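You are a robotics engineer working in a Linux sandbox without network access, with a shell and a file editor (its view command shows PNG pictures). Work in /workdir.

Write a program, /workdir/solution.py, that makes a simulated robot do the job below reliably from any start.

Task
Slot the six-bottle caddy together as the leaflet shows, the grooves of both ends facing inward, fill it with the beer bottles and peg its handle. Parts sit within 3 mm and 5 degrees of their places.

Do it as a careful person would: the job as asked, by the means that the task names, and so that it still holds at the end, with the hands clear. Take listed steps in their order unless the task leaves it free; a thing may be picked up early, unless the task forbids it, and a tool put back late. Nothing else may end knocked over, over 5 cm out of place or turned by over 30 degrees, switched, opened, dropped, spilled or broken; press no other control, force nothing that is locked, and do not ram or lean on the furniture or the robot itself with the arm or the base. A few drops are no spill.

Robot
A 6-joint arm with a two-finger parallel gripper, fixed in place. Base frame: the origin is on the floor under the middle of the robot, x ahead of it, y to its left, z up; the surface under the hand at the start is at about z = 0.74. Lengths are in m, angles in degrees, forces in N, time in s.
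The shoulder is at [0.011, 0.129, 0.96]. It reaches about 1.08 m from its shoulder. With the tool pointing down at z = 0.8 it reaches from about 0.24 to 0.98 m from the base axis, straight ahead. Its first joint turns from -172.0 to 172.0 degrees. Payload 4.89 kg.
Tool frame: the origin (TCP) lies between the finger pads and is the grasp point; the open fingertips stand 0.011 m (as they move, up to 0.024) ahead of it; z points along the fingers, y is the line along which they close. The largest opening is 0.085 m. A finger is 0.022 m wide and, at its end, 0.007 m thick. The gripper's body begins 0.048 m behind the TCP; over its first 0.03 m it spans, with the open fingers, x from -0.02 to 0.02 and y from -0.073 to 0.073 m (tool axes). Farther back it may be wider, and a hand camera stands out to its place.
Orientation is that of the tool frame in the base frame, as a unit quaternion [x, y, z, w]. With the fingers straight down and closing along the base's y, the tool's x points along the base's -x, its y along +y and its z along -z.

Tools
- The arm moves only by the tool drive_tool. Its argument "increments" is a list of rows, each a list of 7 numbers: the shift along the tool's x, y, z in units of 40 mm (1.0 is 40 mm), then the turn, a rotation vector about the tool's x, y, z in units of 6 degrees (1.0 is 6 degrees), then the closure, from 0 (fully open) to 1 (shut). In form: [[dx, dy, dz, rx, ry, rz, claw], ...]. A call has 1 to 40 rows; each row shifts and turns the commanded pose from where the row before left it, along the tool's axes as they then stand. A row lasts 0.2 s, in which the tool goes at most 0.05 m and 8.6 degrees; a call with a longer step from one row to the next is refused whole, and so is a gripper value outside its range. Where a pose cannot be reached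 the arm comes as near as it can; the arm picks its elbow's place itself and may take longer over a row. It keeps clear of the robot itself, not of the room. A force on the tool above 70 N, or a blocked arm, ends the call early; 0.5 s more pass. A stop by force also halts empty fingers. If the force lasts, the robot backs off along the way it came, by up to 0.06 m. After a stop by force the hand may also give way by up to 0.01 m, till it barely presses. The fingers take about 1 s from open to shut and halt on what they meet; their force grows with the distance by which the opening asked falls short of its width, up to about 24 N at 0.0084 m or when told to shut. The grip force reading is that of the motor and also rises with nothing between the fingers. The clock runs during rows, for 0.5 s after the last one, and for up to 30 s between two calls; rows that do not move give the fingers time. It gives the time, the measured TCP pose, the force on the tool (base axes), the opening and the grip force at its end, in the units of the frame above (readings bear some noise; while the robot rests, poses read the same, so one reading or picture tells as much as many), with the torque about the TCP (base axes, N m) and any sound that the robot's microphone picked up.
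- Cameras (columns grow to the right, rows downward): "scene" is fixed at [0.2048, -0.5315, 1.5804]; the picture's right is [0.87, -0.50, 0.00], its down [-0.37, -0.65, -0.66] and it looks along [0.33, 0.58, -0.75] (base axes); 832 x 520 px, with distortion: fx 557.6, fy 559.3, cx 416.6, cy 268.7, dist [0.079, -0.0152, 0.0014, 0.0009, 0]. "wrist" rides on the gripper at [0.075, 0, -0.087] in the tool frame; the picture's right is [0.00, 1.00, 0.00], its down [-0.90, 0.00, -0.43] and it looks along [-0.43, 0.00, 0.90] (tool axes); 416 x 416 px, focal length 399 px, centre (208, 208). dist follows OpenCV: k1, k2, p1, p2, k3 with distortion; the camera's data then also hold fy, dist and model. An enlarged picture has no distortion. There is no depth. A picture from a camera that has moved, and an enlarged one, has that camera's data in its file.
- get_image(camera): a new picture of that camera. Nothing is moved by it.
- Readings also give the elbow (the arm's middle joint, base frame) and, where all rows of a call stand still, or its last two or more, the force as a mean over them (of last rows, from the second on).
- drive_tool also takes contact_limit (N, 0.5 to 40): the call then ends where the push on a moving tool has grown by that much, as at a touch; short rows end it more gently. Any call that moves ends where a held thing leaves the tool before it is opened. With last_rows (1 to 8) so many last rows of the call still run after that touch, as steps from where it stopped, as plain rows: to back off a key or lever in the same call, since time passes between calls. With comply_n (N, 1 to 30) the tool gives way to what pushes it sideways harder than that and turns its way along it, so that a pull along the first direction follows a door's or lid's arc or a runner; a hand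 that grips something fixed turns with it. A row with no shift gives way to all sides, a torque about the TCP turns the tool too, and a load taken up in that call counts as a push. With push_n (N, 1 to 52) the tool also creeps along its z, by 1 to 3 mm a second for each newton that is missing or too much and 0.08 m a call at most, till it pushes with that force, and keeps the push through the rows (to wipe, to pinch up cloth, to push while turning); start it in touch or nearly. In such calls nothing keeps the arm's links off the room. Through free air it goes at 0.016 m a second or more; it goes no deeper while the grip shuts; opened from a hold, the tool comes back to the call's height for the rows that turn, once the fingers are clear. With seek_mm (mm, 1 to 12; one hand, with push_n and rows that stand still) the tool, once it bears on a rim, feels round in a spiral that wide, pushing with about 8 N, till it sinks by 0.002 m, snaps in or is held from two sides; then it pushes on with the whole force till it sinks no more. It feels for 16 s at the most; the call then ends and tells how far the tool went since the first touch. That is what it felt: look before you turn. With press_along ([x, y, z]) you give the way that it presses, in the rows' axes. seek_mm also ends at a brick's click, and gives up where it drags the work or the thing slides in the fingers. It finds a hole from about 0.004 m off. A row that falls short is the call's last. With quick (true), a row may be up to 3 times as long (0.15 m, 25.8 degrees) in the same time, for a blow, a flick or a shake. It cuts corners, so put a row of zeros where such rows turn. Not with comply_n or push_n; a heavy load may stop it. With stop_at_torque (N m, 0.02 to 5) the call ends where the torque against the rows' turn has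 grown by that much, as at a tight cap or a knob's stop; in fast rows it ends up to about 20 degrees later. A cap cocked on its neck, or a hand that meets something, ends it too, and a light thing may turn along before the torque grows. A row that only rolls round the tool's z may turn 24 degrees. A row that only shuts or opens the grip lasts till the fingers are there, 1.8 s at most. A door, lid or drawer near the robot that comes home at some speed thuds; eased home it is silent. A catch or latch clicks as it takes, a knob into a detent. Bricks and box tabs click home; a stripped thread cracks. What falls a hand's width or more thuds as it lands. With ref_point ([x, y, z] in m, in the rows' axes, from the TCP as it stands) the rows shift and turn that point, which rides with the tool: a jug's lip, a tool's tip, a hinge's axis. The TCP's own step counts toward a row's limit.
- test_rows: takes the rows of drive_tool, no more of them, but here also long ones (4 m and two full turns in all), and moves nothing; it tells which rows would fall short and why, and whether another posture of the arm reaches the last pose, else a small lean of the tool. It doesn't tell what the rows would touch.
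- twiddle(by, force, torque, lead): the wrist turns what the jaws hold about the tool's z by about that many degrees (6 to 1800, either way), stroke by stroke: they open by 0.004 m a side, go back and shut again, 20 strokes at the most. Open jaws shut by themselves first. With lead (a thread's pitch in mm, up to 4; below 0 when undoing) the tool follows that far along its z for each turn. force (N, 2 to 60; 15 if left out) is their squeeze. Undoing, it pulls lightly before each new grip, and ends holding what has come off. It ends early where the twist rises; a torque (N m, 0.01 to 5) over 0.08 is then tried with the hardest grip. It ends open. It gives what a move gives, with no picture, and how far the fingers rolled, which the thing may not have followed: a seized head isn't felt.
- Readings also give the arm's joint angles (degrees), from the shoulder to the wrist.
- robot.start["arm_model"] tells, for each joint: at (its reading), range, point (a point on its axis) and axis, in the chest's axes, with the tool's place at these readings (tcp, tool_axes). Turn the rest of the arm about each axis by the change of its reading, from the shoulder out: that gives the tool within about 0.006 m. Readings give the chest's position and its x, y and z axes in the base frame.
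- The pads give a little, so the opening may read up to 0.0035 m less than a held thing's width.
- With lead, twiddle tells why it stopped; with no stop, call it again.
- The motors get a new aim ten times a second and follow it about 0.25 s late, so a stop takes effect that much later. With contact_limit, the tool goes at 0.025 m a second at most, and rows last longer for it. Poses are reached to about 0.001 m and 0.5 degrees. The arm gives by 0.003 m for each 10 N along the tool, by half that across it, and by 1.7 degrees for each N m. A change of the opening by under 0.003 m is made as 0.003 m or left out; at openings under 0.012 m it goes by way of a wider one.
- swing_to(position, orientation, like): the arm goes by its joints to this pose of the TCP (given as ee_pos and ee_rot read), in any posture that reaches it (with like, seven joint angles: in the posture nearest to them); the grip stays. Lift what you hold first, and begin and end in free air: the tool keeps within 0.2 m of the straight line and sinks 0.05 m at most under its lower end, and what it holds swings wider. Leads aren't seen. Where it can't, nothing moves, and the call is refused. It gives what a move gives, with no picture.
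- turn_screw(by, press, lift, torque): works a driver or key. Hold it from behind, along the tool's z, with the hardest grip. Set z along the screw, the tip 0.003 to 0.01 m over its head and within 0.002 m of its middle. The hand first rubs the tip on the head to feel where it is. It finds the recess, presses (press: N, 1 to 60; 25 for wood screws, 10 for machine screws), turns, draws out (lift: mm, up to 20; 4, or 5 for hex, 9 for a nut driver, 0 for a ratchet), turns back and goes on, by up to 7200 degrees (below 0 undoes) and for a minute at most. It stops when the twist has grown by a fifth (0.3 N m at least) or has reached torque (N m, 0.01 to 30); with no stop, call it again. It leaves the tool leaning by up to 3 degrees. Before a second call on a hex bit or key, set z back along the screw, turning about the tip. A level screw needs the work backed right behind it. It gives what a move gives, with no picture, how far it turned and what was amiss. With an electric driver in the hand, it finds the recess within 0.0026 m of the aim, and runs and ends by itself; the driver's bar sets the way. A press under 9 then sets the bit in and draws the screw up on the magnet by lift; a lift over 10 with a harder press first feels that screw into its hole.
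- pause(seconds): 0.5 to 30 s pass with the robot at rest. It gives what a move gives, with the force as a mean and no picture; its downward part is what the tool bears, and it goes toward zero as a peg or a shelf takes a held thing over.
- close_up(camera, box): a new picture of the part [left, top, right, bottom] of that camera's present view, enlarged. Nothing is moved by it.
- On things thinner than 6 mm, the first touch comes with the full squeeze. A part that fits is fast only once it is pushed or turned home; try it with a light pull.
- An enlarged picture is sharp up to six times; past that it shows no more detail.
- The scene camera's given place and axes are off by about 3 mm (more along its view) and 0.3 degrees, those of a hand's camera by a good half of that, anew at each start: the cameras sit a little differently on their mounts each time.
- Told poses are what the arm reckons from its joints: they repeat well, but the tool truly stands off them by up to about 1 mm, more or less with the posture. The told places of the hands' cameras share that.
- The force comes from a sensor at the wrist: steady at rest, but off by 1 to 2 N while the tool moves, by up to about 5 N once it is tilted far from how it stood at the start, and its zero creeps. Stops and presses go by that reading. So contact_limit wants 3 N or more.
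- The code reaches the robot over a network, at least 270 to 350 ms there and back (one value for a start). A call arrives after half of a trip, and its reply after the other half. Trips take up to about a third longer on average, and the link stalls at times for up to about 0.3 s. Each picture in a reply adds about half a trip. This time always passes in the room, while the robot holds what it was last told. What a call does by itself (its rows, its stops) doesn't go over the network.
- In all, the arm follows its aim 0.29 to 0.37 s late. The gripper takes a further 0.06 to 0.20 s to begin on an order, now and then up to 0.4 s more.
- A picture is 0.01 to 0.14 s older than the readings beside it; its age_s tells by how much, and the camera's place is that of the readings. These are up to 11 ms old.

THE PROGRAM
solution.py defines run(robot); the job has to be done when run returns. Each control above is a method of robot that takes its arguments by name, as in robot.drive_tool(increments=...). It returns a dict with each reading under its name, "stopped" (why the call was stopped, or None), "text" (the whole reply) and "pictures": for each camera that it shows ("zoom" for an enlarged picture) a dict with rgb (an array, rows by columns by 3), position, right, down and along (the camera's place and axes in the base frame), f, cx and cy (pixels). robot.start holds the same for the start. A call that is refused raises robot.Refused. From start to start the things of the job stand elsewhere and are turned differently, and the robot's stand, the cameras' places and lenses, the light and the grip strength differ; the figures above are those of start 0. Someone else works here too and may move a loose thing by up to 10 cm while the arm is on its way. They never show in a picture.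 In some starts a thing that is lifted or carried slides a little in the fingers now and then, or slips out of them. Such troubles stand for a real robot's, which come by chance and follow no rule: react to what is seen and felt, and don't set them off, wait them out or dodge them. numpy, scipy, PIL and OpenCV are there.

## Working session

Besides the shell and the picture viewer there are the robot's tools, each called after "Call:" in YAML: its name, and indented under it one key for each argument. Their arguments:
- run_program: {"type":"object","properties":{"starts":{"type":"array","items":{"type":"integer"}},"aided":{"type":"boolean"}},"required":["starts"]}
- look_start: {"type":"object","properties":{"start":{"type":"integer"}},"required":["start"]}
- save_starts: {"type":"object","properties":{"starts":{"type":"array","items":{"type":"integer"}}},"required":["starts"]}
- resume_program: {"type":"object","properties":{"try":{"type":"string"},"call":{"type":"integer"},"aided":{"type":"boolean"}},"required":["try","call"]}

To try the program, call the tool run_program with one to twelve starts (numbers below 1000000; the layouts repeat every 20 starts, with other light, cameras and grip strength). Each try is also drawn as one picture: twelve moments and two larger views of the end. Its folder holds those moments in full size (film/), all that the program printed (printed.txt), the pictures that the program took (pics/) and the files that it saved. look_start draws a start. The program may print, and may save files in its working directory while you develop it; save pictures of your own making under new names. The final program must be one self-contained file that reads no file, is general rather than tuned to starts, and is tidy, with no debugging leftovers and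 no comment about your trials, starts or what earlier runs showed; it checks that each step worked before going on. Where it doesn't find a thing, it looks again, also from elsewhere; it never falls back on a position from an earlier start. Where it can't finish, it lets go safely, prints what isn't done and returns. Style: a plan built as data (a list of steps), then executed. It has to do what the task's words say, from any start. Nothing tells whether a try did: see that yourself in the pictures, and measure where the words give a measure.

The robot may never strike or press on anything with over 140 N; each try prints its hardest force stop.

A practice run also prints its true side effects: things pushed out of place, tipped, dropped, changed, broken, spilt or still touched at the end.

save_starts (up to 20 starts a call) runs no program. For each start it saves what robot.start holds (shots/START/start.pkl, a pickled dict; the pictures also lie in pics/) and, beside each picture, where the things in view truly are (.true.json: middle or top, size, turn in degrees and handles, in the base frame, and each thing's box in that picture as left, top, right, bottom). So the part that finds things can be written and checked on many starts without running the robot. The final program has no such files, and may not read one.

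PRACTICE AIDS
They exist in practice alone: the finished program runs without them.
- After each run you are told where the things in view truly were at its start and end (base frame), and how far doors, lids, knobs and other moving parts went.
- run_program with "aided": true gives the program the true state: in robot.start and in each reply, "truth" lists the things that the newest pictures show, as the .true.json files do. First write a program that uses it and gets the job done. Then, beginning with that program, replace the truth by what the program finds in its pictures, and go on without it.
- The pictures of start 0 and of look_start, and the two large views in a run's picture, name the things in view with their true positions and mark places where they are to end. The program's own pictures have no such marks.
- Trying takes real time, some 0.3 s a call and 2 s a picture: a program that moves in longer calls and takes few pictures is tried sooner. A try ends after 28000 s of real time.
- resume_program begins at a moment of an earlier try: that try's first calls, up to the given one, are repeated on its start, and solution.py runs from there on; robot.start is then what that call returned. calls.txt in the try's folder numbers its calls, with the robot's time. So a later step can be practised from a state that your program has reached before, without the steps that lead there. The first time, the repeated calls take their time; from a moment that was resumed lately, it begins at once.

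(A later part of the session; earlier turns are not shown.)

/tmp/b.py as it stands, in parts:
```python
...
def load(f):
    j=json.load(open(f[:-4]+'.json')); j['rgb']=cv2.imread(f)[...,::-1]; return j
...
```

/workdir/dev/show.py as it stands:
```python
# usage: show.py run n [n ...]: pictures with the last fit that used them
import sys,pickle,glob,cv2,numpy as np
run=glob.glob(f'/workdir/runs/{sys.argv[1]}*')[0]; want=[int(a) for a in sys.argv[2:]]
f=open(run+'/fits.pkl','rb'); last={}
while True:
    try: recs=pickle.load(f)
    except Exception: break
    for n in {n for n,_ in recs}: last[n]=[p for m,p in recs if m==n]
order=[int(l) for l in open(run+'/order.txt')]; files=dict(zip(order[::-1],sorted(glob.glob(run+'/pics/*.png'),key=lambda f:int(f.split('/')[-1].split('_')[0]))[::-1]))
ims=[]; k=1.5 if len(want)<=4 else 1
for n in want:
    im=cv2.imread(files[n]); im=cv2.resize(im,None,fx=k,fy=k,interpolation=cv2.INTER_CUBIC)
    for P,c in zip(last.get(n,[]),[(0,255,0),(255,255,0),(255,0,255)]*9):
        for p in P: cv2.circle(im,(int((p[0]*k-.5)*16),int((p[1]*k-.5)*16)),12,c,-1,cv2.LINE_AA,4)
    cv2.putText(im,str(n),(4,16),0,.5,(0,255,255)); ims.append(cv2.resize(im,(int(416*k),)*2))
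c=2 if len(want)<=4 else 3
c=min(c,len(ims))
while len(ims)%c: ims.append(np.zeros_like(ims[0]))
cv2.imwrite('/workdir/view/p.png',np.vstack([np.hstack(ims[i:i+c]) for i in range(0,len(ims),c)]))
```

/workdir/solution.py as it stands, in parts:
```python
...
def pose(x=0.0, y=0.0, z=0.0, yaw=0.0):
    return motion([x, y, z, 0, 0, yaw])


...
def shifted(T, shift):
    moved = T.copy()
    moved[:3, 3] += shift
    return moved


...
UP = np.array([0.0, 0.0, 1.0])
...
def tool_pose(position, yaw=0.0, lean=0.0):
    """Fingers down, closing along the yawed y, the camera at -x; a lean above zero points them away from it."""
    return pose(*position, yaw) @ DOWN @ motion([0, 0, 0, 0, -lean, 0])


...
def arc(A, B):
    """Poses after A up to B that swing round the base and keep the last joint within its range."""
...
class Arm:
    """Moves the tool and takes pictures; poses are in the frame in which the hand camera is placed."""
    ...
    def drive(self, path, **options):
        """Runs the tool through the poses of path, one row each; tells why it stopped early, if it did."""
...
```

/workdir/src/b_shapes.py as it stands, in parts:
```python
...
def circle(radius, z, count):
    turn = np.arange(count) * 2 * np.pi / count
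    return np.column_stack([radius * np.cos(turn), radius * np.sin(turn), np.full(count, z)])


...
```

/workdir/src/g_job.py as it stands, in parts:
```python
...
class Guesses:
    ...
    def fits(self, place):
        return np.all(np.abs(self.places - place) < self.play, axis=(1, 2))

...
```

```bash
cd /workdir && cat src/g_job.py
```

```text
# ---------------------------------------------------------------- the job

class Trouble(Exception):
    """A step did not work out."""


class Lost(Trouble):
    """The part is no longer between the fingers."""


class Moved(Trouble):
    """A thing is not where it was last seen."""


class Guesses:
    """Where an opening may truly be, as shifts and turns of the seat, narrowed down by tries that missed."""

    def __init__(self, tips, way, play):
        rng = np.random.default_rng(0)
        scatter = rng.normal(size=(600, 4)) * rng.choice([0.45, 0.9], size=(600, 1))
        scatter[0] = 0
        self.tips, self.play = tips, np.where(way != 0, np.inf, play)
        self.offsets = np.column_stack([scatter[:, :3] * (way == 0), scatter[:, 3:] * 0.2 * way])
        self.places = np.array([apply(motion(v), tips) for v in self.offsets])
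        self.weights = np.ones(len(scatter))

    def fits(self, place):
        return np.all(np.abs(self.places - place) < self.play, axis=(1, 2))

    def best(self):
        if np.all(self.weights == 1):
            return np.eye(4)
        return motion(self.offsets[np.argmax([self.weights @ self.fits(place) for place in self.places])])

    def missed(self, T):
        self.weights = self.weights * np.where(self.fits(apply(T, self.tips)), 0.2, 0.99)


def vantage(target, distance, yaw, lean=0.0):
    """The tool pose that has the target a little above the middle of the hand camera's picture."""
    T = tool_pose([0, 0, 0], yaw, lean)
    camera = T @ MOUNT
    return shifted(T, target - unit(camera[:3, 2] - 0.15 * camera[:3, 1]) * distance - camera[:3, 3])


def spot(views, shape, stances, xs, ys, cell, sigmas, blockers=()):
    """Fits of the shape at the likeliest places within xs and ys, the best first."""
    fits = [fit_pose(views, shape, T, sigmas, blockers, [r for r in WIDE if r <= 2 * cell])
            for T in search(views, shape, stances, xs, ys, cell)]
    return sorted(fits, key=lambda fit: -fit.agreed.sum() * fit.support())


FLAT = (6, 6, 1, 0, 0, 3)
IN_HAND = (2.5, 1, 2.5, 0.3, 1.5, 0.3)
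AT_REST = (2, 2, 2, 1, 1, 1)
DOWNWARD, FORWARD = np.array([0.0, 0.0, -1.0]), np.array([1.0, 0.0, 0.0])
STANDOFF, HOVER = 45.0, 7.0


class Job:
    def __init__(self, robot):
        self.arm, self.room = Arm(robot), Room()
        self.floor, self.trays, self.load = None, [], None

    # -- moving

    def check(self, stopped):
        """Passes on why a move stopped, unless the part has gone from the fingers."""
        if self.load:
            part, hold = self.load
            part.pose = self.arm.pose @ hold
            if self.arm.width < part.kind.width / 2:
                self.load = None
                raise Lost(f"the {part.kind.name} slipped out of the fingers")
        return stopped

    def go(self, goal):
        path = self.room.route(self.arm.pose, goal, self.arm.width, self.load)
        if path is None:
            raise Trouble("no clear way for the hand")
        if self.check(self.arm.drive(path)):
            raise Trouble("the hand met something on its way")

    def shift(self, offset, step=10.0, **options):
        return self.check(self.arm.shift(offset, step, **options))

    def lookouts(self, target, distance, stances):
        """Those vantage poses, for (yaw, lean) pairs, that the hand can take."""
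        poses = [vantage(target, distance, *stance) for stance in stances]
        return [T for T, gap in zip(poses, self.room.gaps(poses, self.arm.width, self.load)) if gap > 20]

    # -- seeing

    def survey(self):
        """Finds the floor and both trays with what they hold."""
        arm, views = self.arm, []
        for y in sorted((-280, 90, 460), reverse=bool(arm.pose[1, 3] > 90)):
            self.go(tool_pose([430, y, 1190]))
            views.append(arm.look())
        area = (400, 950), (-550, 700), 4
        fit = spot(views, FLOOR, [pose(z=FLOOR_Z, yaw=a) for a in range(0, 180, 3)], *area, FLAT)[0]
        if fit.support() < 0.4:
            raise Trouble("the caddy's floor was not found")
        outward = fit.pose[:3, 0] @ (fit.pose[:3, 3] - BASE) > 0
        self.floor = self.room.add(FLOOR, fit.pose @ pose(yaw=0 if outward else 180))
        self.room.add(LEAFLET, pose(*fit.pose[:2, 3], TABLE_Z))
        for contents in (BOARD_TRAY, BOTTLE_TRAY):
            filled = assembly([(TRAY, np.eye(4))] + [(kind.shape, T) for kind, T in contents if kind is not ENDS])
            fit = spot(views, filled, [pose(z=TRAY_Z, yaw=a) for a in range(0, 360, 3)], *area, FLAT)[0]
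            if fit.support() < 0.3:
                raise Trouble("a tray was not found")
            self.trays.append(self.room.add(TRAY, fit.pose))
            for kind, T in contents:
                self.room.add(kind.shape, fit.pose @ T, kind)
        for T in PEG_HOLES:
            self.room.add(PEG, self.trays[1].pose @ T, PEGS)
        self.tell_slats(views)
        self.calibrate()

    def tell_slats(self, views):
        """The two reddest slats are the red ones."""
        def redness(slat):
            points = apply(slat.pose, corners(np.linspace(-80, 80, 9), [0], 0))
            view = min(views, key=lambda v: np.linalg.norm(v.camera[:3, 3] - slat.pose[:3, 3]))
            red, green, blue = np.median(view.sample(view.project(points)[None])[0], axis=0)
            return red / (green + blue)

        for slat in sorted(self.spare(MAPLE), key=redness)[-2:]:
            slat.kind = RED

    def calibrate(self):
        """Finds how both cameras truly sit, from the floor seen from several sides."""
        arm, floor, views = self.arm, self.floor.pose, []
        others = self.room.bodies(self.floor)
        for distance, *stance in ((340, 0, -25), (430, 60, 18), (370, 100, 0), (370, 0, 0), (430, -60, 18), (370, -100, 0)):
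            for T in self.lookouts(floor[:3, 3], distance, [stance]):
                self.go(T)
                views.append(arm.look(apply(floor, FLOOR.skin)))

        def seen_by(view):
            return lambda v: view.camera @ inverse(view.told @ motion(v[6:])) @ floor @ motion(v[:6])

        fit = adjust([(view, FLOOR, seen_by(view), others) for view in views],
                     (5, 5, 2, 0.05, 0.05, 3, 2, 2, 2, 0.25, 0.25, 0.25), WIDE)
        if fit.support() < 0.5:
            raise Moved("the caddy's floor has moved")
        arm.hand_fix, floor = motion(fit.values[6:]), floor @ motion(fit.values[:6])
        self.floor.pose = floor
        self.go(tool_pose([380, -np.sign(arm.scene["position"][1]) * 250, 1150]))
        view = arm.look_from_afar(apply(floor, FLOOR.skin * 1.2))
        fit = spot([view], FLOOR, [shifted(floor, -floor[:3, 3] * [1, 1, 0])], about(25, floor[0, 3]), about(25, floor[1, 3]),
                   2, (3, 3, 3, 0.3, 0.3, 0.3), others)[0]
        arm.scene_fix = floor @ inverse(fit.pose)

    def spare(self, kind):
        return [thing for thing in self.room.things if thing.kind is kind and thing.seat is None]

    def built(self):
        return [self.floor] + [thing for thing in self.room.things if thing.seat is not None]

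    def sight(self, part, sigmas, reaches=WIDE):
        """Measures the part and the caddy against each other with both cameras."""
        arm, floor = self.arm, self.floor.pose
        views = [arm.look()]
        self.check(None)
        members = [thing for thing in self.built() if thing is not part and thing.kind is not BOTTLES]
        caddy = assembly((thing.shape, inverse(floor) @ thing.pose) for thing in members)
        views.append(arm.look_from_afar(np.concatenate([apply(part.pose, part.shape.skin), apply(floor, FLOOR.skin)])))
        pivot = along(arm.pose, z=14) if self.load else part.pose
        others, start = self.room.bodies(part, *members), part.pose

        def caddy_at(v):
            return floor @ motion(v[:6])

        def part_at(v):
            return pivot @ motion(v[6:12]) @ inverse(pivot) @ start

        def afar(v):
            return floor @ motion(v[12:]) @ inverse(floor)

        fit = adjust([(views[0], caddy, caddy_at, others + [(part.shape, start)]),
                      (views[0], part.shape, part_at, others + [(caddy, floor)]),
                      (views[1], caddy, lambda v: afar(v) @ caddy_at(v), others + [(part.shape, start)]),
                      (views[1], part.shape, lambda v: afar(v) @ part_at(v), others + [(caddy, floor)])],
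                     (1.5, 1.5, 0.3, 0.03, 0.03, 1, *sigmas, 1, 1, 1, 0.1, 0.1, 0.1), reaches)
        for thing in self.built():
            thing.pose = caddy_at(fit.values) @ inverse(floor) @ thing.pose
        part.pose = part_at(fit.values)
        arm.scene_fix = inverse(afar(fit.values)) @ arm.scene_fix
        if self.load:
            self.load = part, inverse(arm.pose) @ part.pose
        return fit

    # -- taking

    def stances(self, part, T, grip, rise):
        """The turns of a part at T with which the hand fits there and can rise, the roomiest first."""
        kind, found = part.kind, []
        for turn in kind.turns:
            tool = T @ pose(yaw=turn) @ grip
            if skeleton(tool) is not None:
                coming = [along(tool, z=-back) for back in (0, STANDOFF / 2, STANDOFF)]
                rising = [shifted(tool, UP * z) for z in np.linspace(0, rise, 5)[1:]]
                gap = min(self.room.gaps(coming, kind.opening, but=[part], most=8).min(),
                          self.room.gaps(rising, kind.width, but=[part], most=8).min())
                if gap > 1:
                    found.append((abs(roll(tool)) / 60 - gap, T @ pose(yaw=turn)))
        return [T for _, T in sorted(found, key=lambda pair: pair[0])]

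    def choose(self, parts, seat, rise):
        """A part, its pose, a grip and the seat's pose for which every move is possible."""
        kind = parts[0].kind
        for grip, part in product(kind.grips, parts):
            starts = self.stances(part, part.pose, grip, kind.lift)[:2]
            for start, end in product(starts, self.stances(part, seat, grip, rise)[:2] if starts else ()):
                if self.room.route(shifted(start @ grip, UP * kind.lift), shifted(end @ grip, UP * rise),
                                   kind.width, (part, inverse(grip))):
                    return part, start, grip, end
        raise Trouble(f"no way to bring the {kind.name} to its place")

    def take(self, part, grip, sigmas=FLAT):
        """Looks at the part from close by and shuts the fingers on it."""
        arm, kind = self.arm, part.kind
        if abs(arm.width - kind.opening) > 3:
            arm.grip(kind.opening)
        self.go(along(part.pose @ grip, z=-STANDOFF))
        if len(kind.turns) > 2:
            sigmas = (*sigmas[:5], 0)
        for back, reaches in ((STANDOFF, WIDE), (0, NEAR)):
            if not back and arm.move(part.pose @ grip, 5, contact_limit=6):
                raise Moved(f"the fingers met something at the {kind.name}")
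            fit = fit_pose([arm.look()], kind.shape, part.pose, sigmas, self.room.bodies(part), reaches)
            if fit.support() < 0.35:
                raise Moved(f"the {kind.name} is not where it was")
            part.pose = fit.pose
        arm.grip(0)
        if abs(arm.width - kind.width) > 3.5:
            raise Moved(f"the fingers missed the {kind.name}")
        self.load = part, centred(inverse(arm.pose) @ part.pose, inverse(grip))

    def let_go(self):
        part, self.load = self.load[0], None
        self.arm.grip(part.kind.opening)
        self.arm.move(along(self.arm.pose, z=-STANDOFF), 8)

    # -- fitting

    def miss(self, goal):
        """Where each leading corner of the held part is from its place at goal, in the goal's axes."""
        part, hold = self.load
        return apply(inverse(goal) @ self.arm.pose @ hold, part.kind.tips) - part.kind.tips

    def left(self, goal, way):
        return -self.miss(goal).mean(0) @ way

    def align(self, goal, way, left, play):
        """Brings the held part in line with goal, that far short of it.

        The arm leaves out small steps, so each correction goes by way of a larger one.
        """
        arm, (part, hold), sideways = self.arm, self.load, way == 0
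        target, allowed = along(goal, *(-way * left)), np.maximum(0.35 * np.array(play), 0.18)[sideways]
        for attempt in range(9):
            miss = self.miss(goal) + way * left
            twist = (miss - miss.mean(0))[:, sideways]
            tilt = np.abs(vector(inverse(goal) @ arm.pose @ hold)[3:]).max()
            if tilt > 0.45 or np.any(np.abs(twist) > allowed):
                tool, aside = (target @ motion([0, 0, 0, *turn]) @ inverse(hold) for turn in (0 * way, way))
                self.check(arm.drive(between(arm.pose, aside, 4, 1) + [tool, tool]))
                arm.look(apply(part.pose, part.kind.tips))
            elif np.any(np.abs(miss[:, sideways]) > allowed * (1.3 + 0.1 * attempt)) or abs(miss.mean(0) @ way) > 2:
                tool = shifted(arm.pose, -0.85 * goal[:3, :3] @ miss.mean(0))
                aside = shifted(tool, goal[:3, :3] @ (1.5 * sideways - 2 * way))
                self.check(arm.drive(between(arm.pose, aside, 4) + [aside, tool, tool]))
            else:
                return

    def feel(self, goal, way, level):
        """Steps past an edge that is met that far from goal; False where the part bears on it."""
        arm, direction = self.arm, goal[:3, :3] @ way
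        force, torque = arm.force, arm.torque
        for left in (level - 0.5, level - 3.5):
            self.shift(direction * max(1.5, self.left(goal, way) - left), 2)
            if (force - arm.force) @ direction > 2.5 or abs((arm.torque - torque) @ arm.pose[:3, 1]) > 0.1:
                return False
        return True

    def thread(self, seat, way, level, play):
        """Gets the held part past an edge that it meets that far from its seat; gives the seat as felt."""
        part = self.load[0]
        guesses = Guesses(part.kind.tips, way, play)
        for _ in range(14):
            self.sight(part, IN_HAND)
            aim = self.floor.pose @ seat
            goal = aim @ guesses.best()
            self.align(goal, way, level + HOVER, play)
            tried = inverse(aim) @ self.arm.pose @ self.load[1]
            if self.feel(goal, way, level):
                return inverse(self.floor.pose) @ goal
            guesses.missed(tried)
            self.shift(goal[:3, :3] @ way * (self.left(goal, way) - level - HOVER), 3)
        raise Trouble(f"the {part.kind.name} does not go in")

    def advance(self, seat, way, left, limit=4.0):
        """Moves the held part straight on till it is that far from its seat or meets something; tells how far it is."""
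        goal, start = self.floor.pose @ seat, self.arm.pose
        now = self.left(goal, way)
        marks = np.r_[np.linspace(now, max(left, 3), int(abs(now - max(left, 3)) / 4) + 2)[1:], np.arange(1.5, left, -1.5)]
        if now > left + 1:
            self.check(self.arm.drive([shifted(start, goal[:3, :3] @ way * (now - mark)) for mark in marks],
                                      contact_limit=limit))
        return self.left(goal, way)

    def place(self, kind, seat, gates):
        """Takes a part of that kind and lowers it to its seat on the caddy."""
        rise = gates[0][0] + HOVER
        parts = sorted(self.spare(kind), key=lambda part: -np.linalg.norm(part.pose[:2, 3]))
        part, start, grip, end = self.choose(parts, self.floor.pose @ seat, rise + 2)
        part.pose, seat = start, inverse(self.floor.pose) @ end
        self.take(part, grip)
        self.shift(UP * kind.lift, 4)
        self.go(shifted(self.floor.pose @ seat, UP * (rise + 2)) @ inverse(self.load[1]))
        felt = seat
        for level, play in gates:
            if level < rise - HOVER and self.advance(felt, DOWNWARD, level + HOVER) > level + HOVER + 2:
                raise Trouble(f"the {kind.name} caught on its way down")
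            felt = self.thread(seat, DOWNWARD, level, play)
        if self.advance(felt, DOWNWARD, -8, kind.push) > 2.5:
            raise Trouble(f"the {kind.name} caught on its way down")
        self.let_go()
        part.pose = shifted(part.pose, UP * ((self.floor.pose @ seat)[2, 3] - part.pose[2, 3]))
        self.sight(part, AT_REST if len(kind.turns) < 3 else (*AT_REST[:5], 0))
        part.seat = seat


def centred(hold, planned):
    """The hold once the pads have centred the part and turned it parallel to them."""
    change = vector(hold @ inverse(planned))
    return motion(change * [1, 0, 1, 0, 1, 0]) @ planned
```

```bash
cd /workdir && ls runs | tail -8 && ls runs/014_start0 runs/014_start0/film && tail -40 runs/014_start0/log.txt | cut -c1-260
```

```text
007_start6
008_start0
009_start0
010_start0
011_start0
012_start0
013_start0
014_start0
runs/014_start0:
calls.txt
film
film.png
fits.pkl
log.txt
order.txt
pics
printed.txt
solution.py
state3.pkl

runs/014_start0/film:
00_0s.png
01_14s.png
02_65s.png
03_80s.png
04_105s.png
05_118s.png
06_141s.png
07_158s.png
08_186s.png
09_222s.png
10_260s.png
11_281s.png
  fit [103, 104] [-0.11 -0.05 -0.08 -0.    0.   -0.02] [-0.05 -0.04  0.19  0.   -0.12  0.  ] [ 0.08  0.01  0.14 -0.02  0.    0.02] sup [0.97 0.91 0.98 0.72] [135  72 292  32] 0.3s
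   d105 t237 r4 [632.7  12.5 893.3] F [0.3 0.2 0.1] M [-0.02  0.01 -0.  ] w6.1    
   d106 t239 r4 [632.8  12.7 893.4] F [ 0.2 -0.5 -0.2] M [-0.03  0.   -0.  ] w6.1    
   d107 t241 r4 [632.6  12.  893.3] F [ 0.4 -0.3 -0.2] M [-0.02  0.   -0.  ] w6.1    
  align 107 [-0.37 -0.15 97.   -0.35 -0.1  96.84]
   d108 t243 r4 [633.1  11.7 886.2] F [ 0.1 -0.5 -0.5] M [-0.03 -0.01  0.  ] w6.1    
   d109 t244 r2 [633.6  11.8 885. ] F [-0.7 -0.4  4.3] M [ 0.08  0.07 -0.03] w6.1    
  feel False level 90.0 left 88.6 miss [ 0.43 -0.73 88.72  0.45 -1.   88.52]
   d110 t246 r3 [633.6  11.8 891.3] F [-0.3 -0.4 -0.9] M [-0.02 -0.02 -0.01] w6.1    
  fit [111, 112] [ 0.03  0.29 -0.02  0.    0.    0.02] [-0.01 -0.    0.12  0.   -0.04  0.01] [-0.04 -0.3   0.03 -0.01  0.   -0.  ] sup [0.97 0.93 0.98 0.72] [134  70 286  32] 0.3s
   d113 t249 r5 [632.9  13.3 892.9] F [ 0.9 -0.4 -0.3] M [-0.01  0.   -0.  ] w6.1    
  align 113 [ 0.21 -0.19 96.49  0.24  0.1  96.38]
   d114 t251 r4 [632.6  13.4 885.8] F [ 1.1 -0.5  0.7] M [-0.01 -0.01 -0.01] w6.1    
   d115 t252 r2 [632.8  13.7 883.7] F [ 0.7 -1.   1.6] M [ 0.08 -0.18  0.01] w6.1    
  feel False level 90.0 left 87.4 miss [ 0.58  0.4  86.78  0.61  0.29 88.09]
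   d116 t254 r4 [632.5  13.5 893.1] F [ 0.7 -0.2 -0.4] M [-0.02 -0.01 -0.02] w6.1    
  fit [117, 118] [ 0.05 -0.13 -0.03  0.    0.   -0.  ] [-0.07  0.02  0.09  0.01  0.08 -0.02] [-0.08  0.11  0.07 -0.01  0.   -0.  ] sup [0.97 0.92 0.99 0.71] [144  71 299  32] 0.3s
   d119 t257 r4 [632.3  13.3 893.7] F [ 0.6 -0.2  0. ] M [-0.01 -0.02 -0.01] w6.1    
   d121 t259 r4 [632.6  13.4 893.8] F [ 0.8 -1.  -0.7] M [-0.01 -0.02 -0.01] w6.1    
   d123 t261 r3 [632.6  13.6 893.6] F [ 0.6 -0.3 -1.1] M [-0.   -0.01 -0.  ] w6.1    
   d125 t264 r4 [633.3  13.1 893.4] F [-0.2 -1.2 -0.9] M [-0.01 -0.   -0.01] w6.1    
   d126 t266 r4 [631.9  13.  893.5] F [ 0.6 -0.7  0.6] M [-0.01 -0.02 -0.01] w6.1    
   d127 t267 r4 [633.2  13.1 893.2] F [ 0.2 -0.5 -0.2] M [-0.01  0.   -0.  ] w6.1    
   d128 t269 r4 [632.1  13.5 894.3] F [ 0.7 -0.5  0.5] M [-0.02 -0.02 -0.  ] w6.1    
   d129 t271 r4 [632.9  12.9 893.1] F [ 0.3 -0.7 -0.3] M [-0.04 -0.    0.01] w6.1    
   d130 t272 r4 [632.2  13.6 894.4] F [ 0.6 -0.3 -0.9] M [-0.01 -0.02 -0.02] w6.1    
  align 130 [-0.24  0.31 97.87 -0.2   0.63 97.65]
   d131 t274 r5 [632.5  13.2 885.4] F [ 0.1 -0.9  0.4] M [-0.02 -0.    0.  ] w6.1    
   d132 t276 r2 [632.   13.6 883.5] F [ 1.1 -0.9 -0.4] M [-0.11 -0.07  0.05] w6.1    
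  feel True level 90.0 left 87.1 miss [-0.15  0.63 86.5  -0.11  0.41 87.61]
   d133 t281 r29 [633.4  14.  815.1] F [ 1.3 -0.4 -0.6] M [-0.07  0.02 -0.03] w6.1 {'contact_limit': 5} stopped in row 20: the force on the tool changed by as much  {'stopped in row 20': "the force on the tool changed by as much as was asked; the commanded pos
  advance -8.0 -> 18.6
FAILED Traceback (most recent call last):
  File "solution.py", line 1197, in run
    try: action(job,*args)
         ~~~~~~^^^^^^^^^^^
  File "solution.py", line 1098, in place
    raise Trouble(f"the {kind.name} caught on its way down")
<run_path>.Trouble: the maple slat caught on its way down
```

View /workdir/runs/014_start0/film.png

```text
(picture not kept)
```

```bash
cd /workdir && tail -5 runs/014_start0/calls.txt | cut -c1-600; cat runs/014_start0/printed.txt; ls runs/014_start0/pics | tail; grep d133 runs/014_start0/log.txt
```

```text
129 270.7 s drive_tool
130 272.5 s drive_tool
131 274.5 s drive_tool
132 275.8 s drive_tool
133 280.7 s drive_tool
step 3 maple slat Trouble('the maple slat caught on its way down')
142_wrist.json
142_wrist.png
143_zoom.json
143_zoom.png
145_zoom.json
145_zoom.png
147_zoom.json
147_zoom.png
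150_zoom.json
150_zoom.png
   d133 t281 r29 [633.4  14.  815.1] F [ 1.3 -0.4 -0.6] M [-0.07  0.02 -0.03] w6.1 {'contact_limit': 5} stopped in row 20: the force on the tool changed by as much  {'stopped in row 20': "the force on the tool changed by as much as was asked; the commanded pose now lies on the row's line, as far along as the tool got"} 
```

```bash
cd /workdir && grep -E "placed|STEP|feel|choose" runs/013_start0/log.txt | cut -c1-200; grep -E "fit" runs/013_start0/log.txt | tail -8 | cut -c1-260; python3 dev/show.py 014 111 112 117 118
```

```text
STEP 0 find the parts call 0 real 0
STEP 1 end call 20 real 75
  choose [633.11 509.13 759.72] grip [0] roll 31 63
  feel True until 11.5 left 11.1 miss [ 0.26  0.38 11.23  0.34  0.39 11.04]
  feel False until -6.0 left -1.0 miss [-1.09  0.62 -0.93 -0.89  0.63 -0.99]
  placed [-0.51  0.17 -0.71  0.   -0.08  0.16] floor [626.93  84.75 759.54   0.     0.03  27.22]
STEP 2 end call 52 real 113
  choose [ 633.76 -334.59  759.51] grip [0] roll 138 -129
  feel True until 11.5 left 11.9 miss [ 0.12 -0.83 12.16  0.46 -0.83 11.57]
  feel False until -6.0 left -0.8 miss [ 0.27 -0.4  -0.74  0.61 -0.4  -0.94]
  placed [ 0.38  0.39 -0.39  0.13 -0.19 -0.11] floor [626.42  84.63 759.66   0.     0.02  27.29]
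STEP 3 maple slat call 84 real 161
  choose [615.52 425.04 778.72] grip [0] roll 27 -39
  feel True until 86.5 left 86.7 miss [ 0.36 -0.   86.01  0.37 -0.28 87.43]
  fit [51, 52] [-0.27 -0.36 -0.   -0.    0.   -0.01] [ 0.69 -0.08 -0.72  0.04 -0.32  0.27] [ 0.18  0.29  0.    0.01  0.03 -0.01] sup [0.96 0.93 0.99 0.97] [135  65 250 203] 0.2s
  fit [54] [-1.59  3.2  -0.1   0.    0.    0.45] sup [0.94] [61] 0.0s
  fit [56] [-0.23 -0.35  0.21  0.    0.    0.15] sup [0.95] [72] 0.0s
  fit [62, 63] [-0.75  0.16  0.01 -0.   -0.    0.04] [ 0.2   0.58 -1.28  0.07  0.13  0.28] [ 0.87 -0.06 -0.4   0.02 -0.01 -0.06] sup [0.91 0.84 0.99 0.91] [135  64 394 181] 0.2s
  fit [83, 84] [ 0.25 -0.03  0.11 -0.   -0.    0.03] [ 0.17  0.68 -0.28  0.25 -0.24  0.13] [-0.18  0.06 -0.21  0.02 -0.02 -0.02] sup [0.98 0.94 0.99 0.94] [133  65 384 203] 0.2s
  fit [88] [-3.42 -0.21  0.48  0.    0.   -0.15] sup [0.98] [122] 0.0s
  fit [90] [ 0.56  0.12 -0.17  0.    0.    0.04] sup [0.97] [94] 0.0s
  fit [96, 97] [ 0.31  0.47 -0.11 -0.    0.   -0.01] [ 1.28  0.55 -0.18  0.01  0.45 -0.01] [-0.19 -0.39 -0.03 -0.04 -0.    0.  ] sup [0.98 0.95 0.98 0.79] [136  62 299  32] 0.2s
```

View /workdir/view/p.png

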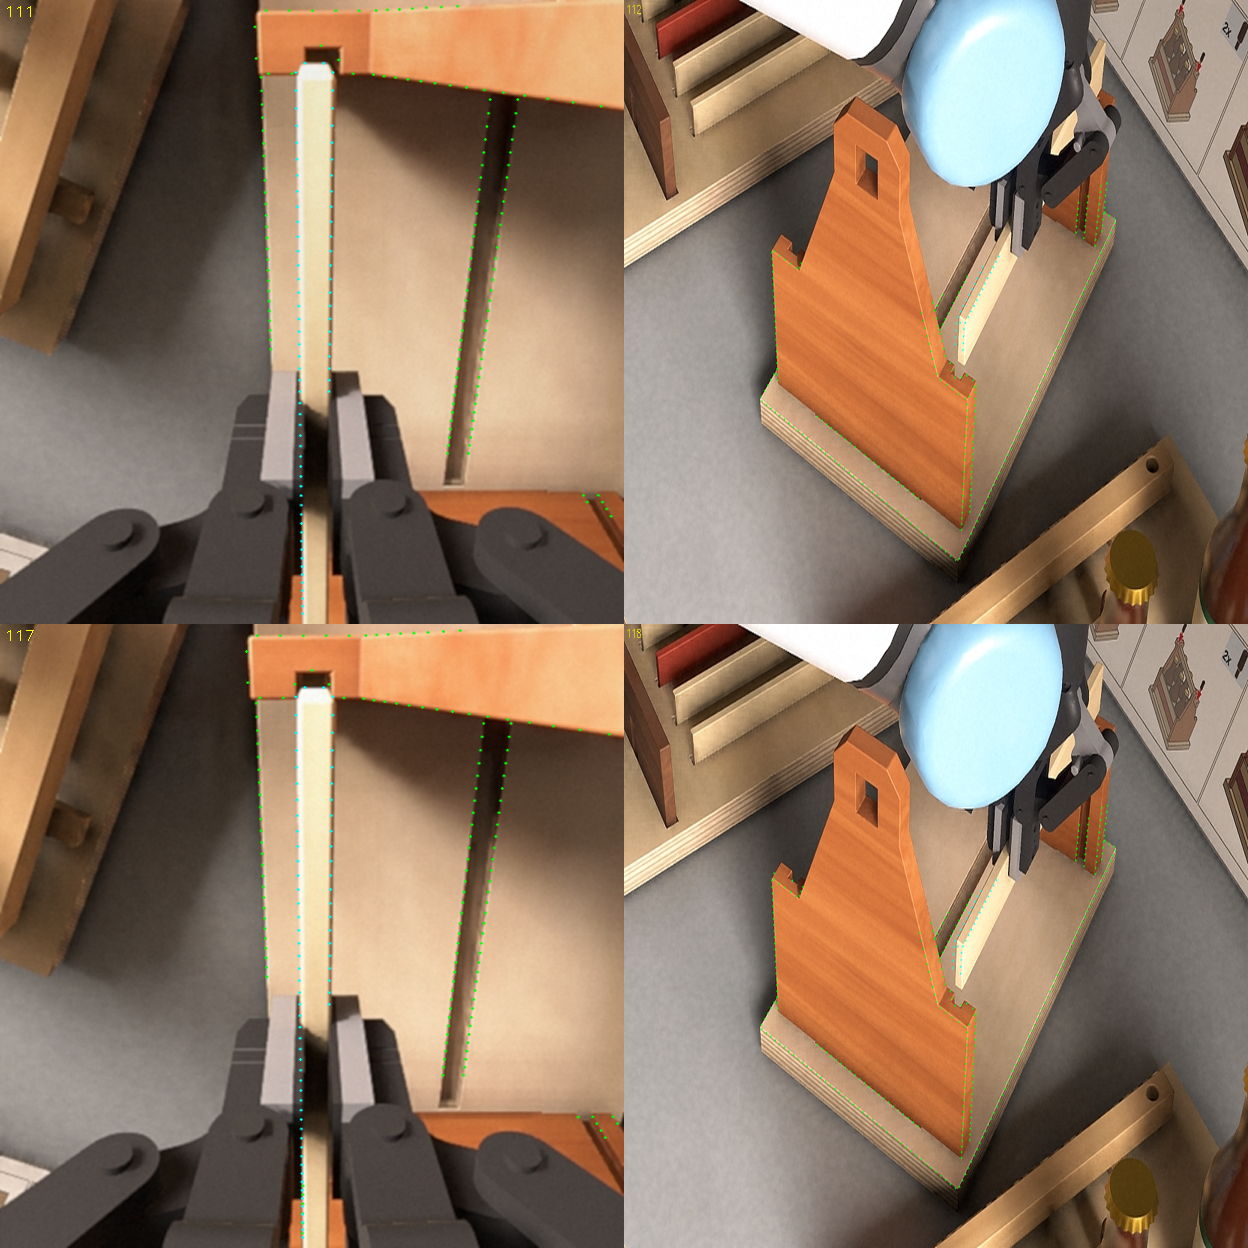

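```bash
cd /workdir && cat > dev/crop.py <<'E'
# usage: crop.py run n x0 y0 x1 y1 [n x0 ...]
import sys,pickle,glob,cv2,numpy as np
run=glob.glob(f'/workdir/runs/{sys.argv[1]}*')[0]; a=[int(x) for x in sys.argv[2:]]
f=open(run+'/fits.pkl','rb'); last={}
while True:
    try: recs=pickle.load(f)
    except Exception: break
    for n in {n for n,_ in recs}: last[n]=[p for m,p in recs if m==n]
order=[int(l) for l in open(run+'/order.txt')]; files=dict(zip(order[::-1],sorted(glob.glob(run+'/pics/*.png'),key=lambda f:int(f.split('/')[-1].split('_')[0]))[::-1]))
ims=[]
for n,x0,y0,x1,y1 in np.reshape(a,(-1,5)):
    im=cv2.imread(files[n]); print(im.shape); k=500/(x1-x0); im=cv2.resize(im[y0:y1,x0:x1],(500,500),interpolation=cv2.INTER_CUBIC)
    for P,c in zip(last.get(n,[]),[(0,255,0),(255,0,0),(255,0,255)]*9):
        for p in P: cv2.circle(im,(int(((p[0]-x0)*k-.5)*16),int(((p[1]-y0)*k-.5)*16)),24,c,-1,cv2.LINE_AA,4)
    ims.append(im)
cv2.imwrite('/workdir/view/p.png',np.hstack(ims))
E
python3 dev/crop.py 014 117 170 5 250 85 118 380 200 520 340
```

```text
(416, 416, 3)
(518, 832, 3)
```

View /workdir/view/p.png

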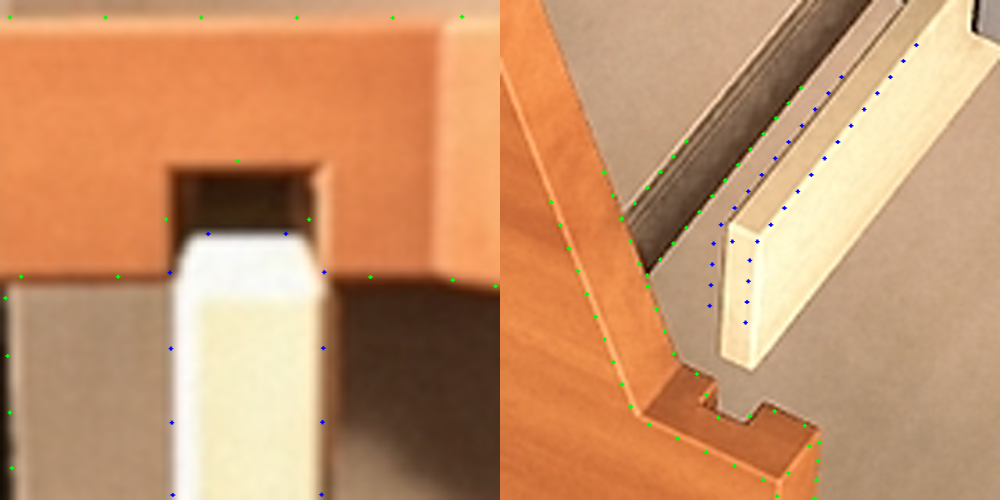

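```bash
cd /workdir && cat dev/t3.py dev/t4.py; for r in 009 010 011 012; do echo == $r; head -c 1500 runs/${r}_start0/printed.txt; done
```

```text
BASE=np.array([60.,0,960])
def axes(T):
    z=T[:3,2]; W=T[:3,3]-242*z-BASE
    j1=np.arctan2(W[1],W[0])-np.arcsin(134/np.hypot(*W[:2]))
    u=np.array([np.cos(j1),np.sin(j1),0]); a=np.array([-u[1],u[0],0]); up=np.array([0,0,1.])
    n=unit(np.cross(z,a)); P=W-99.8*n; px,pz=P@u,P[2]; d=np.hypot(px,pz)
    e=np.arctan2(pz,px)+np.arccos((425**2+d*d-392**2)/(2*425*d))
    E=425*(np.cos(e)*u+np.sin(e)*up)
    J=[]
    for p,ax in ((0*u,up),(0*u,a),(E,a),(P,a),(W,n),(W,z)):
        J.append(np.r_[np.radians(1)*np.cross(ax,T[:3,3]-BASE-p),ax])
    return np.array(J).T
def off(T,v):
    R=motion([0,0,0,*v[3:]]); X=T.copy(); X[:3,:3]=R[:3,:3]@T[:3,:3]; X[:3,3]+=v[:3]; return X
def run(robot):
    a=Arm(robot)
    cam=np.array(robot.start['pictures']['scene']['position'])*1000
    P=np.array([520,-150,1130.])
    d=cam-P; yaw=np.degrees(np.arctan2(d[1],d[0]))+180
    out=[]
    sc=robot.start['pictures']['scene']
    for y,w in ((yaw,85),(yaw,40),(yaw,9),(yaw-90,9)):
        T=tool_pose(P,wrap(y),0)
        go(a,T,1130); a.grip(w); a.rest()
        v=a.look([0,0,70,70]); c=View(sc).project(apply(a.pose,[0,0,-60]))
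        p=robot.close_up(camera='scene',box=[int(c[0]-90),int(c[1]-90),int(c[0]+90),int(c[1]+90)])['pictures']['zoom']
        out.append((p,a.pose.copy(),a.width))
    pickle.dump(out,open('hand.pkl','wb'))
    rng=np.random.default_rng(0)
    T0=tool_pose([700,100,1010],40)
    go(a,T0,1130)
    J=axes(T0); dq=np.linalg.solve(J,[0,0,6,0,0,0]); log('dq',dq)
    m=np.array([.3,.3,.4,.7,.7,.8]); big=np.where(dq<-1e-6,-1,1)*np.maximum(np.abs(dq),m)
    v=J@big; log('v',v)
    for name,ks in {'mono':(1,1,1,.7,.45,.25,.1,0,0),'fast':(1,1,1,0,0),'osc':(1,1,-.7,-.7,.5,.5,-.35,-.35,.25,.25,-.15,-.15,.08,.08,0,0)}.items():
        L=[];M=[]
        for i in range(8):
            T=off(T0,rng.normal(0,1,6)*[.4,.4,0,0,0,.15])
            a.drive([off(T,k*v) for k in ks]); a.look([0,0,70,70])
            L.append(np.r_[a.pose[:3,3]-a.aim[:3,3],vector(inverse(a.aim)@a.pose)[3:]])
            a.drive([shifted(T,[0,0,-k]) for k in (1,2,3,4,4)]); a.look([0,0,70,70])
            M.append(np.r_[a.pose[:3,3]-a.aim[:3,3],vector(inverse(a.aim)@a.pose)[3:]])
        log(name,np.mean(L,0),np.std(L,0)); log('  then',np.mean(M,0),np.std(M,0))
def run(robot):
    a=Arm(robot)
    T0=tool_pose([700,100,1010],40)
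    go(a,T0,1130)
    def series(tag,n,dz,rows,**k):
        L=[]
        for i in range(n):
            a.drive([shifted(a.aim,[0,0,dz*(j+1)]) for j in range(rows)],**k)
            L.append(np.r_[a.pose[:3,3]-a.aim[:3,3],vector(a.pose@inverse(a.aim))[3:]])
        L=np.array(L); log(tag,'mean',L.mean(0),'std',L.std(0),'dstd',np.diff(L,axis=0).std(0))
        for k in (0,1,2,5): log('   ',np.round(L[:,k]*(10 if k<3 else 100)).astype(int))
    series('1x1',24,-1,1)
    series('4x1',20,1,4)
    series('1x4',20,-4,1)
    series('4x1 cl',20,-1,4,contact_limit=4)
    series('8x.5',16,.5,8)
    series('10x2',10,2,10)
== 009
== 010
== 011
== 012
```

```bash
cd /workdir && cat runs/011_start0/log.txt | head -30 | cut -c1-200; cat runs/012_start0/log.txt | head -40 | cut -c1-200; cat > dev/t5.py <<'E'
import pickle
def run(robot):
    a=Arm(robot); rng=np.random.default_rng(1); out={}
    a.drive(arc(a.pose,tool_pose([640,20,1060],27)))
    def series(tag,n,make,**k):
        L=[]
        for i in range(n):
            r=np.r_[rng.uniform(-.8,.8,2),0]; before=a.pose[:3,3].copy()
            path=make(r,i); a.drive([shifted(a.pose,v) for v in path],**k)
            L.append(np.r_[path[-1],a.pose[:3,3]-before,a.pose[:3,3]])
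        out[tag]=np.array(L)
    D=np.array([1.5,1.5,2]); 
    series('detour',40,lambda r,i:[r+D,r+D,r,r])
    series('plain',30,lambda r,i:[r+UP*3*(-1)**i])
    series('vert',30,lambda r,i:[r+UP*3,r+UP*3,r,r])
    series('limit',30,lambda r,i:[r+UP*3*(-1)**i],contact_limit=10)
    series('alone',30,lambda r,i:[r*1.5,r*1.5])
    series('none',20,lambda r,i:[D,D,0*D,0*D])
    pickle.dump(out,open('pos.pkl','wb'))
E
cat src/[a-d]_*.py dev/t5.py > solution.py
```

```text
same [ 0.23 -0.17 -0.4   0.03  0.03 -0.02] q [-2.51  5.22 -2.01 -0.43  2.86 -0.04]
same [ 0.05 -0.26  0.11  0.04  0.02 -0.03] q [-3.75  0.22 -2.53  4.12  3.71 -0.81]
same [-0.27 -0.64  0.21  0.04  0.02 -0.02] q [-7.49 -4.92  3.1   4.18  4.13 -5.98]
same [ 0.01 -0.63  0.3   0.05  0.04 -0.02] q [-7.53 -0.75 -4.62  9.64  4.82 -5.83]
same [ 0.12 -0.74 -0.3   0.05  0.04 -0.03] q [-8.5   2.5  -0.09  1.53  4.87 -5.63]
rest [ 0.11 -0.73 -0.3   0.06  0.04 -0.02] q [-8.57  2.57 -0.31  2.14  5.32 -6.1 ]
rest [ 0.11 -0.74 -0.3   0.05  0.04 -0.03] q [-8.52  2.6  -0.31  2.1   5.06 -5.95]
sweep 0.0 [-0.06 -0.73 -0.08  0.06  0.03 -0.03] q [-8.83 -1.14  1.99  2.38  5.7  -5.6 ]
sweep 0.2 [ 0.91 -0.61 -0.29  0.06  0.04 -0.02] q [ -7.39  13.18 -15.37   6.49   5.97  -5.58]
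sweep 0.4 [ 0.84 -0.8  -0.16  0.07  0.02 -0.02] q [ -9.42  10.28 -12.65   4.54   6.82  -7.9 ]
sweep 0.6 [ 0.75 -0.89 -0.25  0.08  0.01 -0.02] q [-10.64   8.96  -9.36   2.24   7.69  -8.52]
sweep 0.8 [ 0.94 -0.58 -0.15  0.09  0.02 -0.02] q [ -8.08  11.98 -15.33   5.8    8.64  -5.78]
sweep 1.0 [ 1.17 -0.44 -0.25  0.18  0.   -0.02] q [-10.32  13.93 -16.2    3.49  18.18  -7.92]
sweep 1.2 [ 1.38 -0.33 -0.34  0.18 -0.01 -0.02] q [ -9.3   16.76 -18.62   2.22  18.39  -7.69]
sweep 1.4 [ 1.37 -0.52 -0.24  0.19 -0.   -0.02] q [-11.21  16.17 -19.41   4.19  18.7   -9.31]
step 1.6 [ 2.28 -1.02 -0.13  0.19 -0.01 -0.02] q [-15.32  26.36 -35.25   9.    18.91 -13.65]
step 1.8 [ 2.38 -1.02 -0.14  0.19 -0.01 -0.01] q [-15.17  27.71 -37.11   9.58  18.57 -13.77]
step 2.0 [ 2.38 -1.02 -0.13  0.19 -0.01 -0.01] q [-15.18  27.63 -36.97   9.26  18.58 -13.7 ]
step 2.2 [ 2.38 -1.02 -0.13  0.19 -0.01 -0.01] q [-15.18  27.63 -36.97   9.26  18.58 -13.7 ]
step 2.4 [ 2.98 -0.   -0.23  0.2  -0.01 -0.01] q [ -6.17  37.97 -50.28  12.63  19.89  -4.77]
step 2.6 [ 2.98 -0.   -0.23  0.2  -0.01 -0.01] q [ -6.12  37.93 -50.17  12.37  19.68  -4.72]
step 2.8 [ 3.67 -0.33 -0.35  0.18 -0.01 -0.01] q [ -7.92  47.19 -61.48  14.71  17.54  -7.04]
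step 3.0 [ 3.67 -0.33 -0.35  0.18 -0.01 -0.01] q [ -7.91  47.13 -61.39  14.55  17.55  -7.19]
step 3.2 [ 3.67 -0.33 -0.35  0.18 -0.01 -0.01] q [ -7.92  47.19 -61.48  14.71  17.54  -7.04]
step 3.4 [ 3.67 -0.33 -0.35  0.18 -0.01 -0.01] q [ -7.92  47.19 -61.48  14.71  17.54  -7.04]
step 3.6 [ 3.67 -0.33 -0.35  0.18 -0.01 -0.01] q [ -7.92  47.19 -61.48  14.71  17.54  -7.04]
step 3.8 [ 4.15  0.46 -0.36  0.18  0.01 -0.02] q [ -0.54  56.08 -74.25  20.36  17.6    1.1 ]
jump 0.0 [ 0.16  0.11 -0.92  0.14 -0.06 -0.02] q [ -4.47   1.45  13.27 -19.75  14.45  -2.73]
jump 0.2 [ 0.42  0.51 -0.65 -0.04 -0.09 -0.03] q [  6.33   4.79   5.5  -19.59  -3.96   9.33]
jump 0.4 [ 1.19  0.35 -0.83  0.07 -0.11  0.03] q [  0.69  13.56  -3.84 -19.89   7.92  -1.82]
1x1 mean [-0.43 -0.68 -0.16 -0.11 -0.04 -0.23] std [0.08 0.13 0.07 0.   0.   0.  ] dstd [0.13 0.17 0.11 0.   0.   0.  ]
    [-4 -4 -5 -4 -4 -4 -2 -5 -3 -4 -3 -4 -3 -3 -4 -5 -5 -4 -6 -4 -5 -4 -4 -4]
    [-9 -7 -8 -8 -7 -7 -7 -7 -9 -8 -7 -4 -7 -6 -7 -6 -5 -5 -9 -6 -8 -6 -7 -6]
    [-2 -2 -1 -1 -2 -1 -3 -2 -3 -1 -2 -1 -3 -1 -2 -2 -2 -1 -2 -1 -1 -1 -1 -2]
    [-23 -23 -23 -23 -23 -23 -23 -23 -23 -23 -23 -23 -23 -23 -23 -23 -23 -23 -23 -23 -23 -23 -23 -23]
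4x1 mean [-0.32 -0.37 -0.3  -0.11 -0.04 -0.23] std [0.23 0.13 0.28 0.   0.   0.  ] dstd [0.23 0.15 0.49 0.   0.   0.  ]
    [-9 -4 -2 -2 -5 -4 -3 -4 -4 -5 -6 -1  0 -2 -3  1 -2 -3 -1  0]
    [-4 -6 -6 -4 -4 -3 -3 -3 -2 -2 -2 -4 -5 -6 -3 -3 -5 -3 -5 -3]
    [-1 -6  0 -4 -4 -2 -1  3 -8 -2 -2 -6 -4 -1 -8 -2 -3 -2 -8 -1]
    [-23 -23 -23 -23 -23 -23 -23 -23 -23 -23 -23 -23 -23 -23 -23 -23 -23 -23 -23 -23]
1x4 mean [-0.19 -0.13 -0.17 -0.11 -0.04 -0.23] std [0.15 0.09 0.24 0.   0.   0.  ] dstd [0.22 0.13 0.31 0.   0.   0.  ]
    [-1 -2  1  0 -3 -2  0 -2 -3  2 -2 -3 -2 -3 -4 -1 -3 -2 -3 -1]
    [-2 -2 -3 -2 -1 -1 -2 -2 -1 -1 -3  0 -2 -1 -1 -2 -1 -1  1 -1]
    [-5  1 -1 -1 -2 -3 -3 -7 -2  0  0 -1 -5 -2 -3 -5  2  1 -1  2]
    [-23 -23 -23 -23 -23 -23 -23 -23 -23 -23 -23 -23 -23 -23 -23 -23 -23 -23 -23 -23]
4x1 cl mean [-0.49 -0.55 -0.31 -0.11 -0.04 -0.23] std [0.21 0.18 0.33 0.   0.   0.  ] dstd [0.14 0.14 0.49 0.   0.   0.  ]
    [-5 -7 -6 -8 -8 -6 -7 -6 -6 -4 -4 -5 -3 -3 -4 -5 -2 -2 -1 -1]
    [-8 -8 -6 -9 -7 -7 -7 -5 -7 -6 -5 -4 -5 -5 -5 -4 -5 -5 -2 -2]
    [-3 -5 -1 -2 -4 -6 -7  1 -6 -6  2  0 -5 -6 -8  3 -2 -5 -6  2]
    [-23 -23 -23 -23 -23 -23 -23 -23 -23 -23 -23 -23 -23 -23 -23 -23 -23 -23 -23 -23]
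8x.5 mean [-0.4  -0.35 -0.43 -0.11 -0.04 -0.23] std [0.34 0.31 0.26 0.   0.   0.  ] dstd [0.48 0.28 0.37 0.   0.   0.  ]
    [-2 -4 -3 -2 -5 -3 -4 -3 -2 -9  2  4 -8 -7 -8 -7]
    [ -3  -1  -2  -1   0  -1  -2  -1  -1  -8  -2  -4  -8  -7  -7 -10]
    [ -5  -2   1 -10  -7  -4  -6  -4  -2  -3  -3  -7  -7  -5  -2  -4]
    [-23 -23 -23 -23 -23 -23 -23 -23 -23 -23 -23 -23 -23 -23 -23 -23]
10x2 mean [-0.2  -0.45 -0.16 -0.11 -0.04 -0.23] std [0.24 0.14 0.29 0.   0.   0.  ] dstd [0.18 0.13 0.52 0.   0.   0.  ]
    [-5 -4 -6 -3  0  1  0  1  0 -2]
    [-7 -5 -4 -5 -5 -6 -5 -3 -4 -2]
    [-1  0  0  0 -9  2 -3 -3  0 -3]
    [-23 -23 -23 -23 -23 -23 -23 -23 -23 -23]
```

Call:
run_program:
  starts: [0]

```text
start 0: the program ran to its end; ended at 274 s after 181 calls; force stops 0; side effects: none; picture: runs/015_start0/film.png
truly, at the start (base frame, m): caddy floor middle [0.628, 0.085, 0.749], turned -153.0 degrees; caddy end middle [0.632, 0.508, 0.854], turned -90.0 degrees; handle peg middle [0.591, -0.368, 0.762], turned 30.0 degrees; caddy end middle [0.632, -0.336, 0.854], turned 90.0 degrees; maple slat middle [0.614, 0.424, 0.765], turned 0.0 degrees; maple slat middle [0.614, 0.322, 0.765], turned 0.0 degrees; red slat middle [0.614, 0.458, 0.765], turned 0.0 degrees; red slat middle [0.614, 0.356, 0.765], turned 0.0 degrees; maple slat middle [0.614, 0.288, 0.765], turned 0.0 degrees; maple slat middle [0.614, 0.39, 0.765], turned 0.0 degrees; long divider middle [0.435, 0.39, 0.784], turned -90.0 degrees; short divider middle [0.479, 0.463, 0.781], turned -90.0 degrees; short divider middle [0.479, 0.317, 0.781], turned -90.0 degrees; small beer bottle middle [0.472, -0.192, 0.837], turned -150.0 degrees; small beer bottle middle [0.572, -0.192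, 0.837], turned -125.0 degrees; small beer bottle middle [0.672, -0.192, 0.837], turned -100.0 degrees
truly, at the end (base frame, m): caddy floor middle [0.628, 0.085, 0.749], turned -153.0 degrees; caddy end middle [0.632, 0.508, 0.854], turned -90.0 degrees; handle peg middle [0.591, -0.368, 0.762], turned 30.0 degrees; caddy end middle [0.632, -0.336, 0.854], turned 90.0 degrees; handle peg middle [0.622, -0.132, 0.766], turned 90.0 degrees; maple slat middle [0.614, 0.424, 0.765], turned 0.0 degrees; maple slat middle [0.614, 0.322, 0.765], turned 0.0 degrees; red slat middle [0.614, 0.458, 0.765], turned 0.0 degrees; red slat middle [0.614, 0.356, 0.765], turned 0.0 degrees; maple slat middle [0.614, 0.288, 0.765], turned 0.0 degrees; maple slat middle [0.614, 0.39, 0.765], turned 0.0 degrees; long divider middle [0.435, 0.39, 0.784], turned -90.0 degrees; short divider middle [0.479, 0.463, 0.781], turned -90.0 degrees; short divider middle [0.479, 0.317, 0.781], turned -90.0 degrees; small beer bottle middle [0.472, -0.192, 0.837], turned -150.0 degrees; small beer bottle middle [0.572, -0.192, 0.837], turned -125.0 degrees
```

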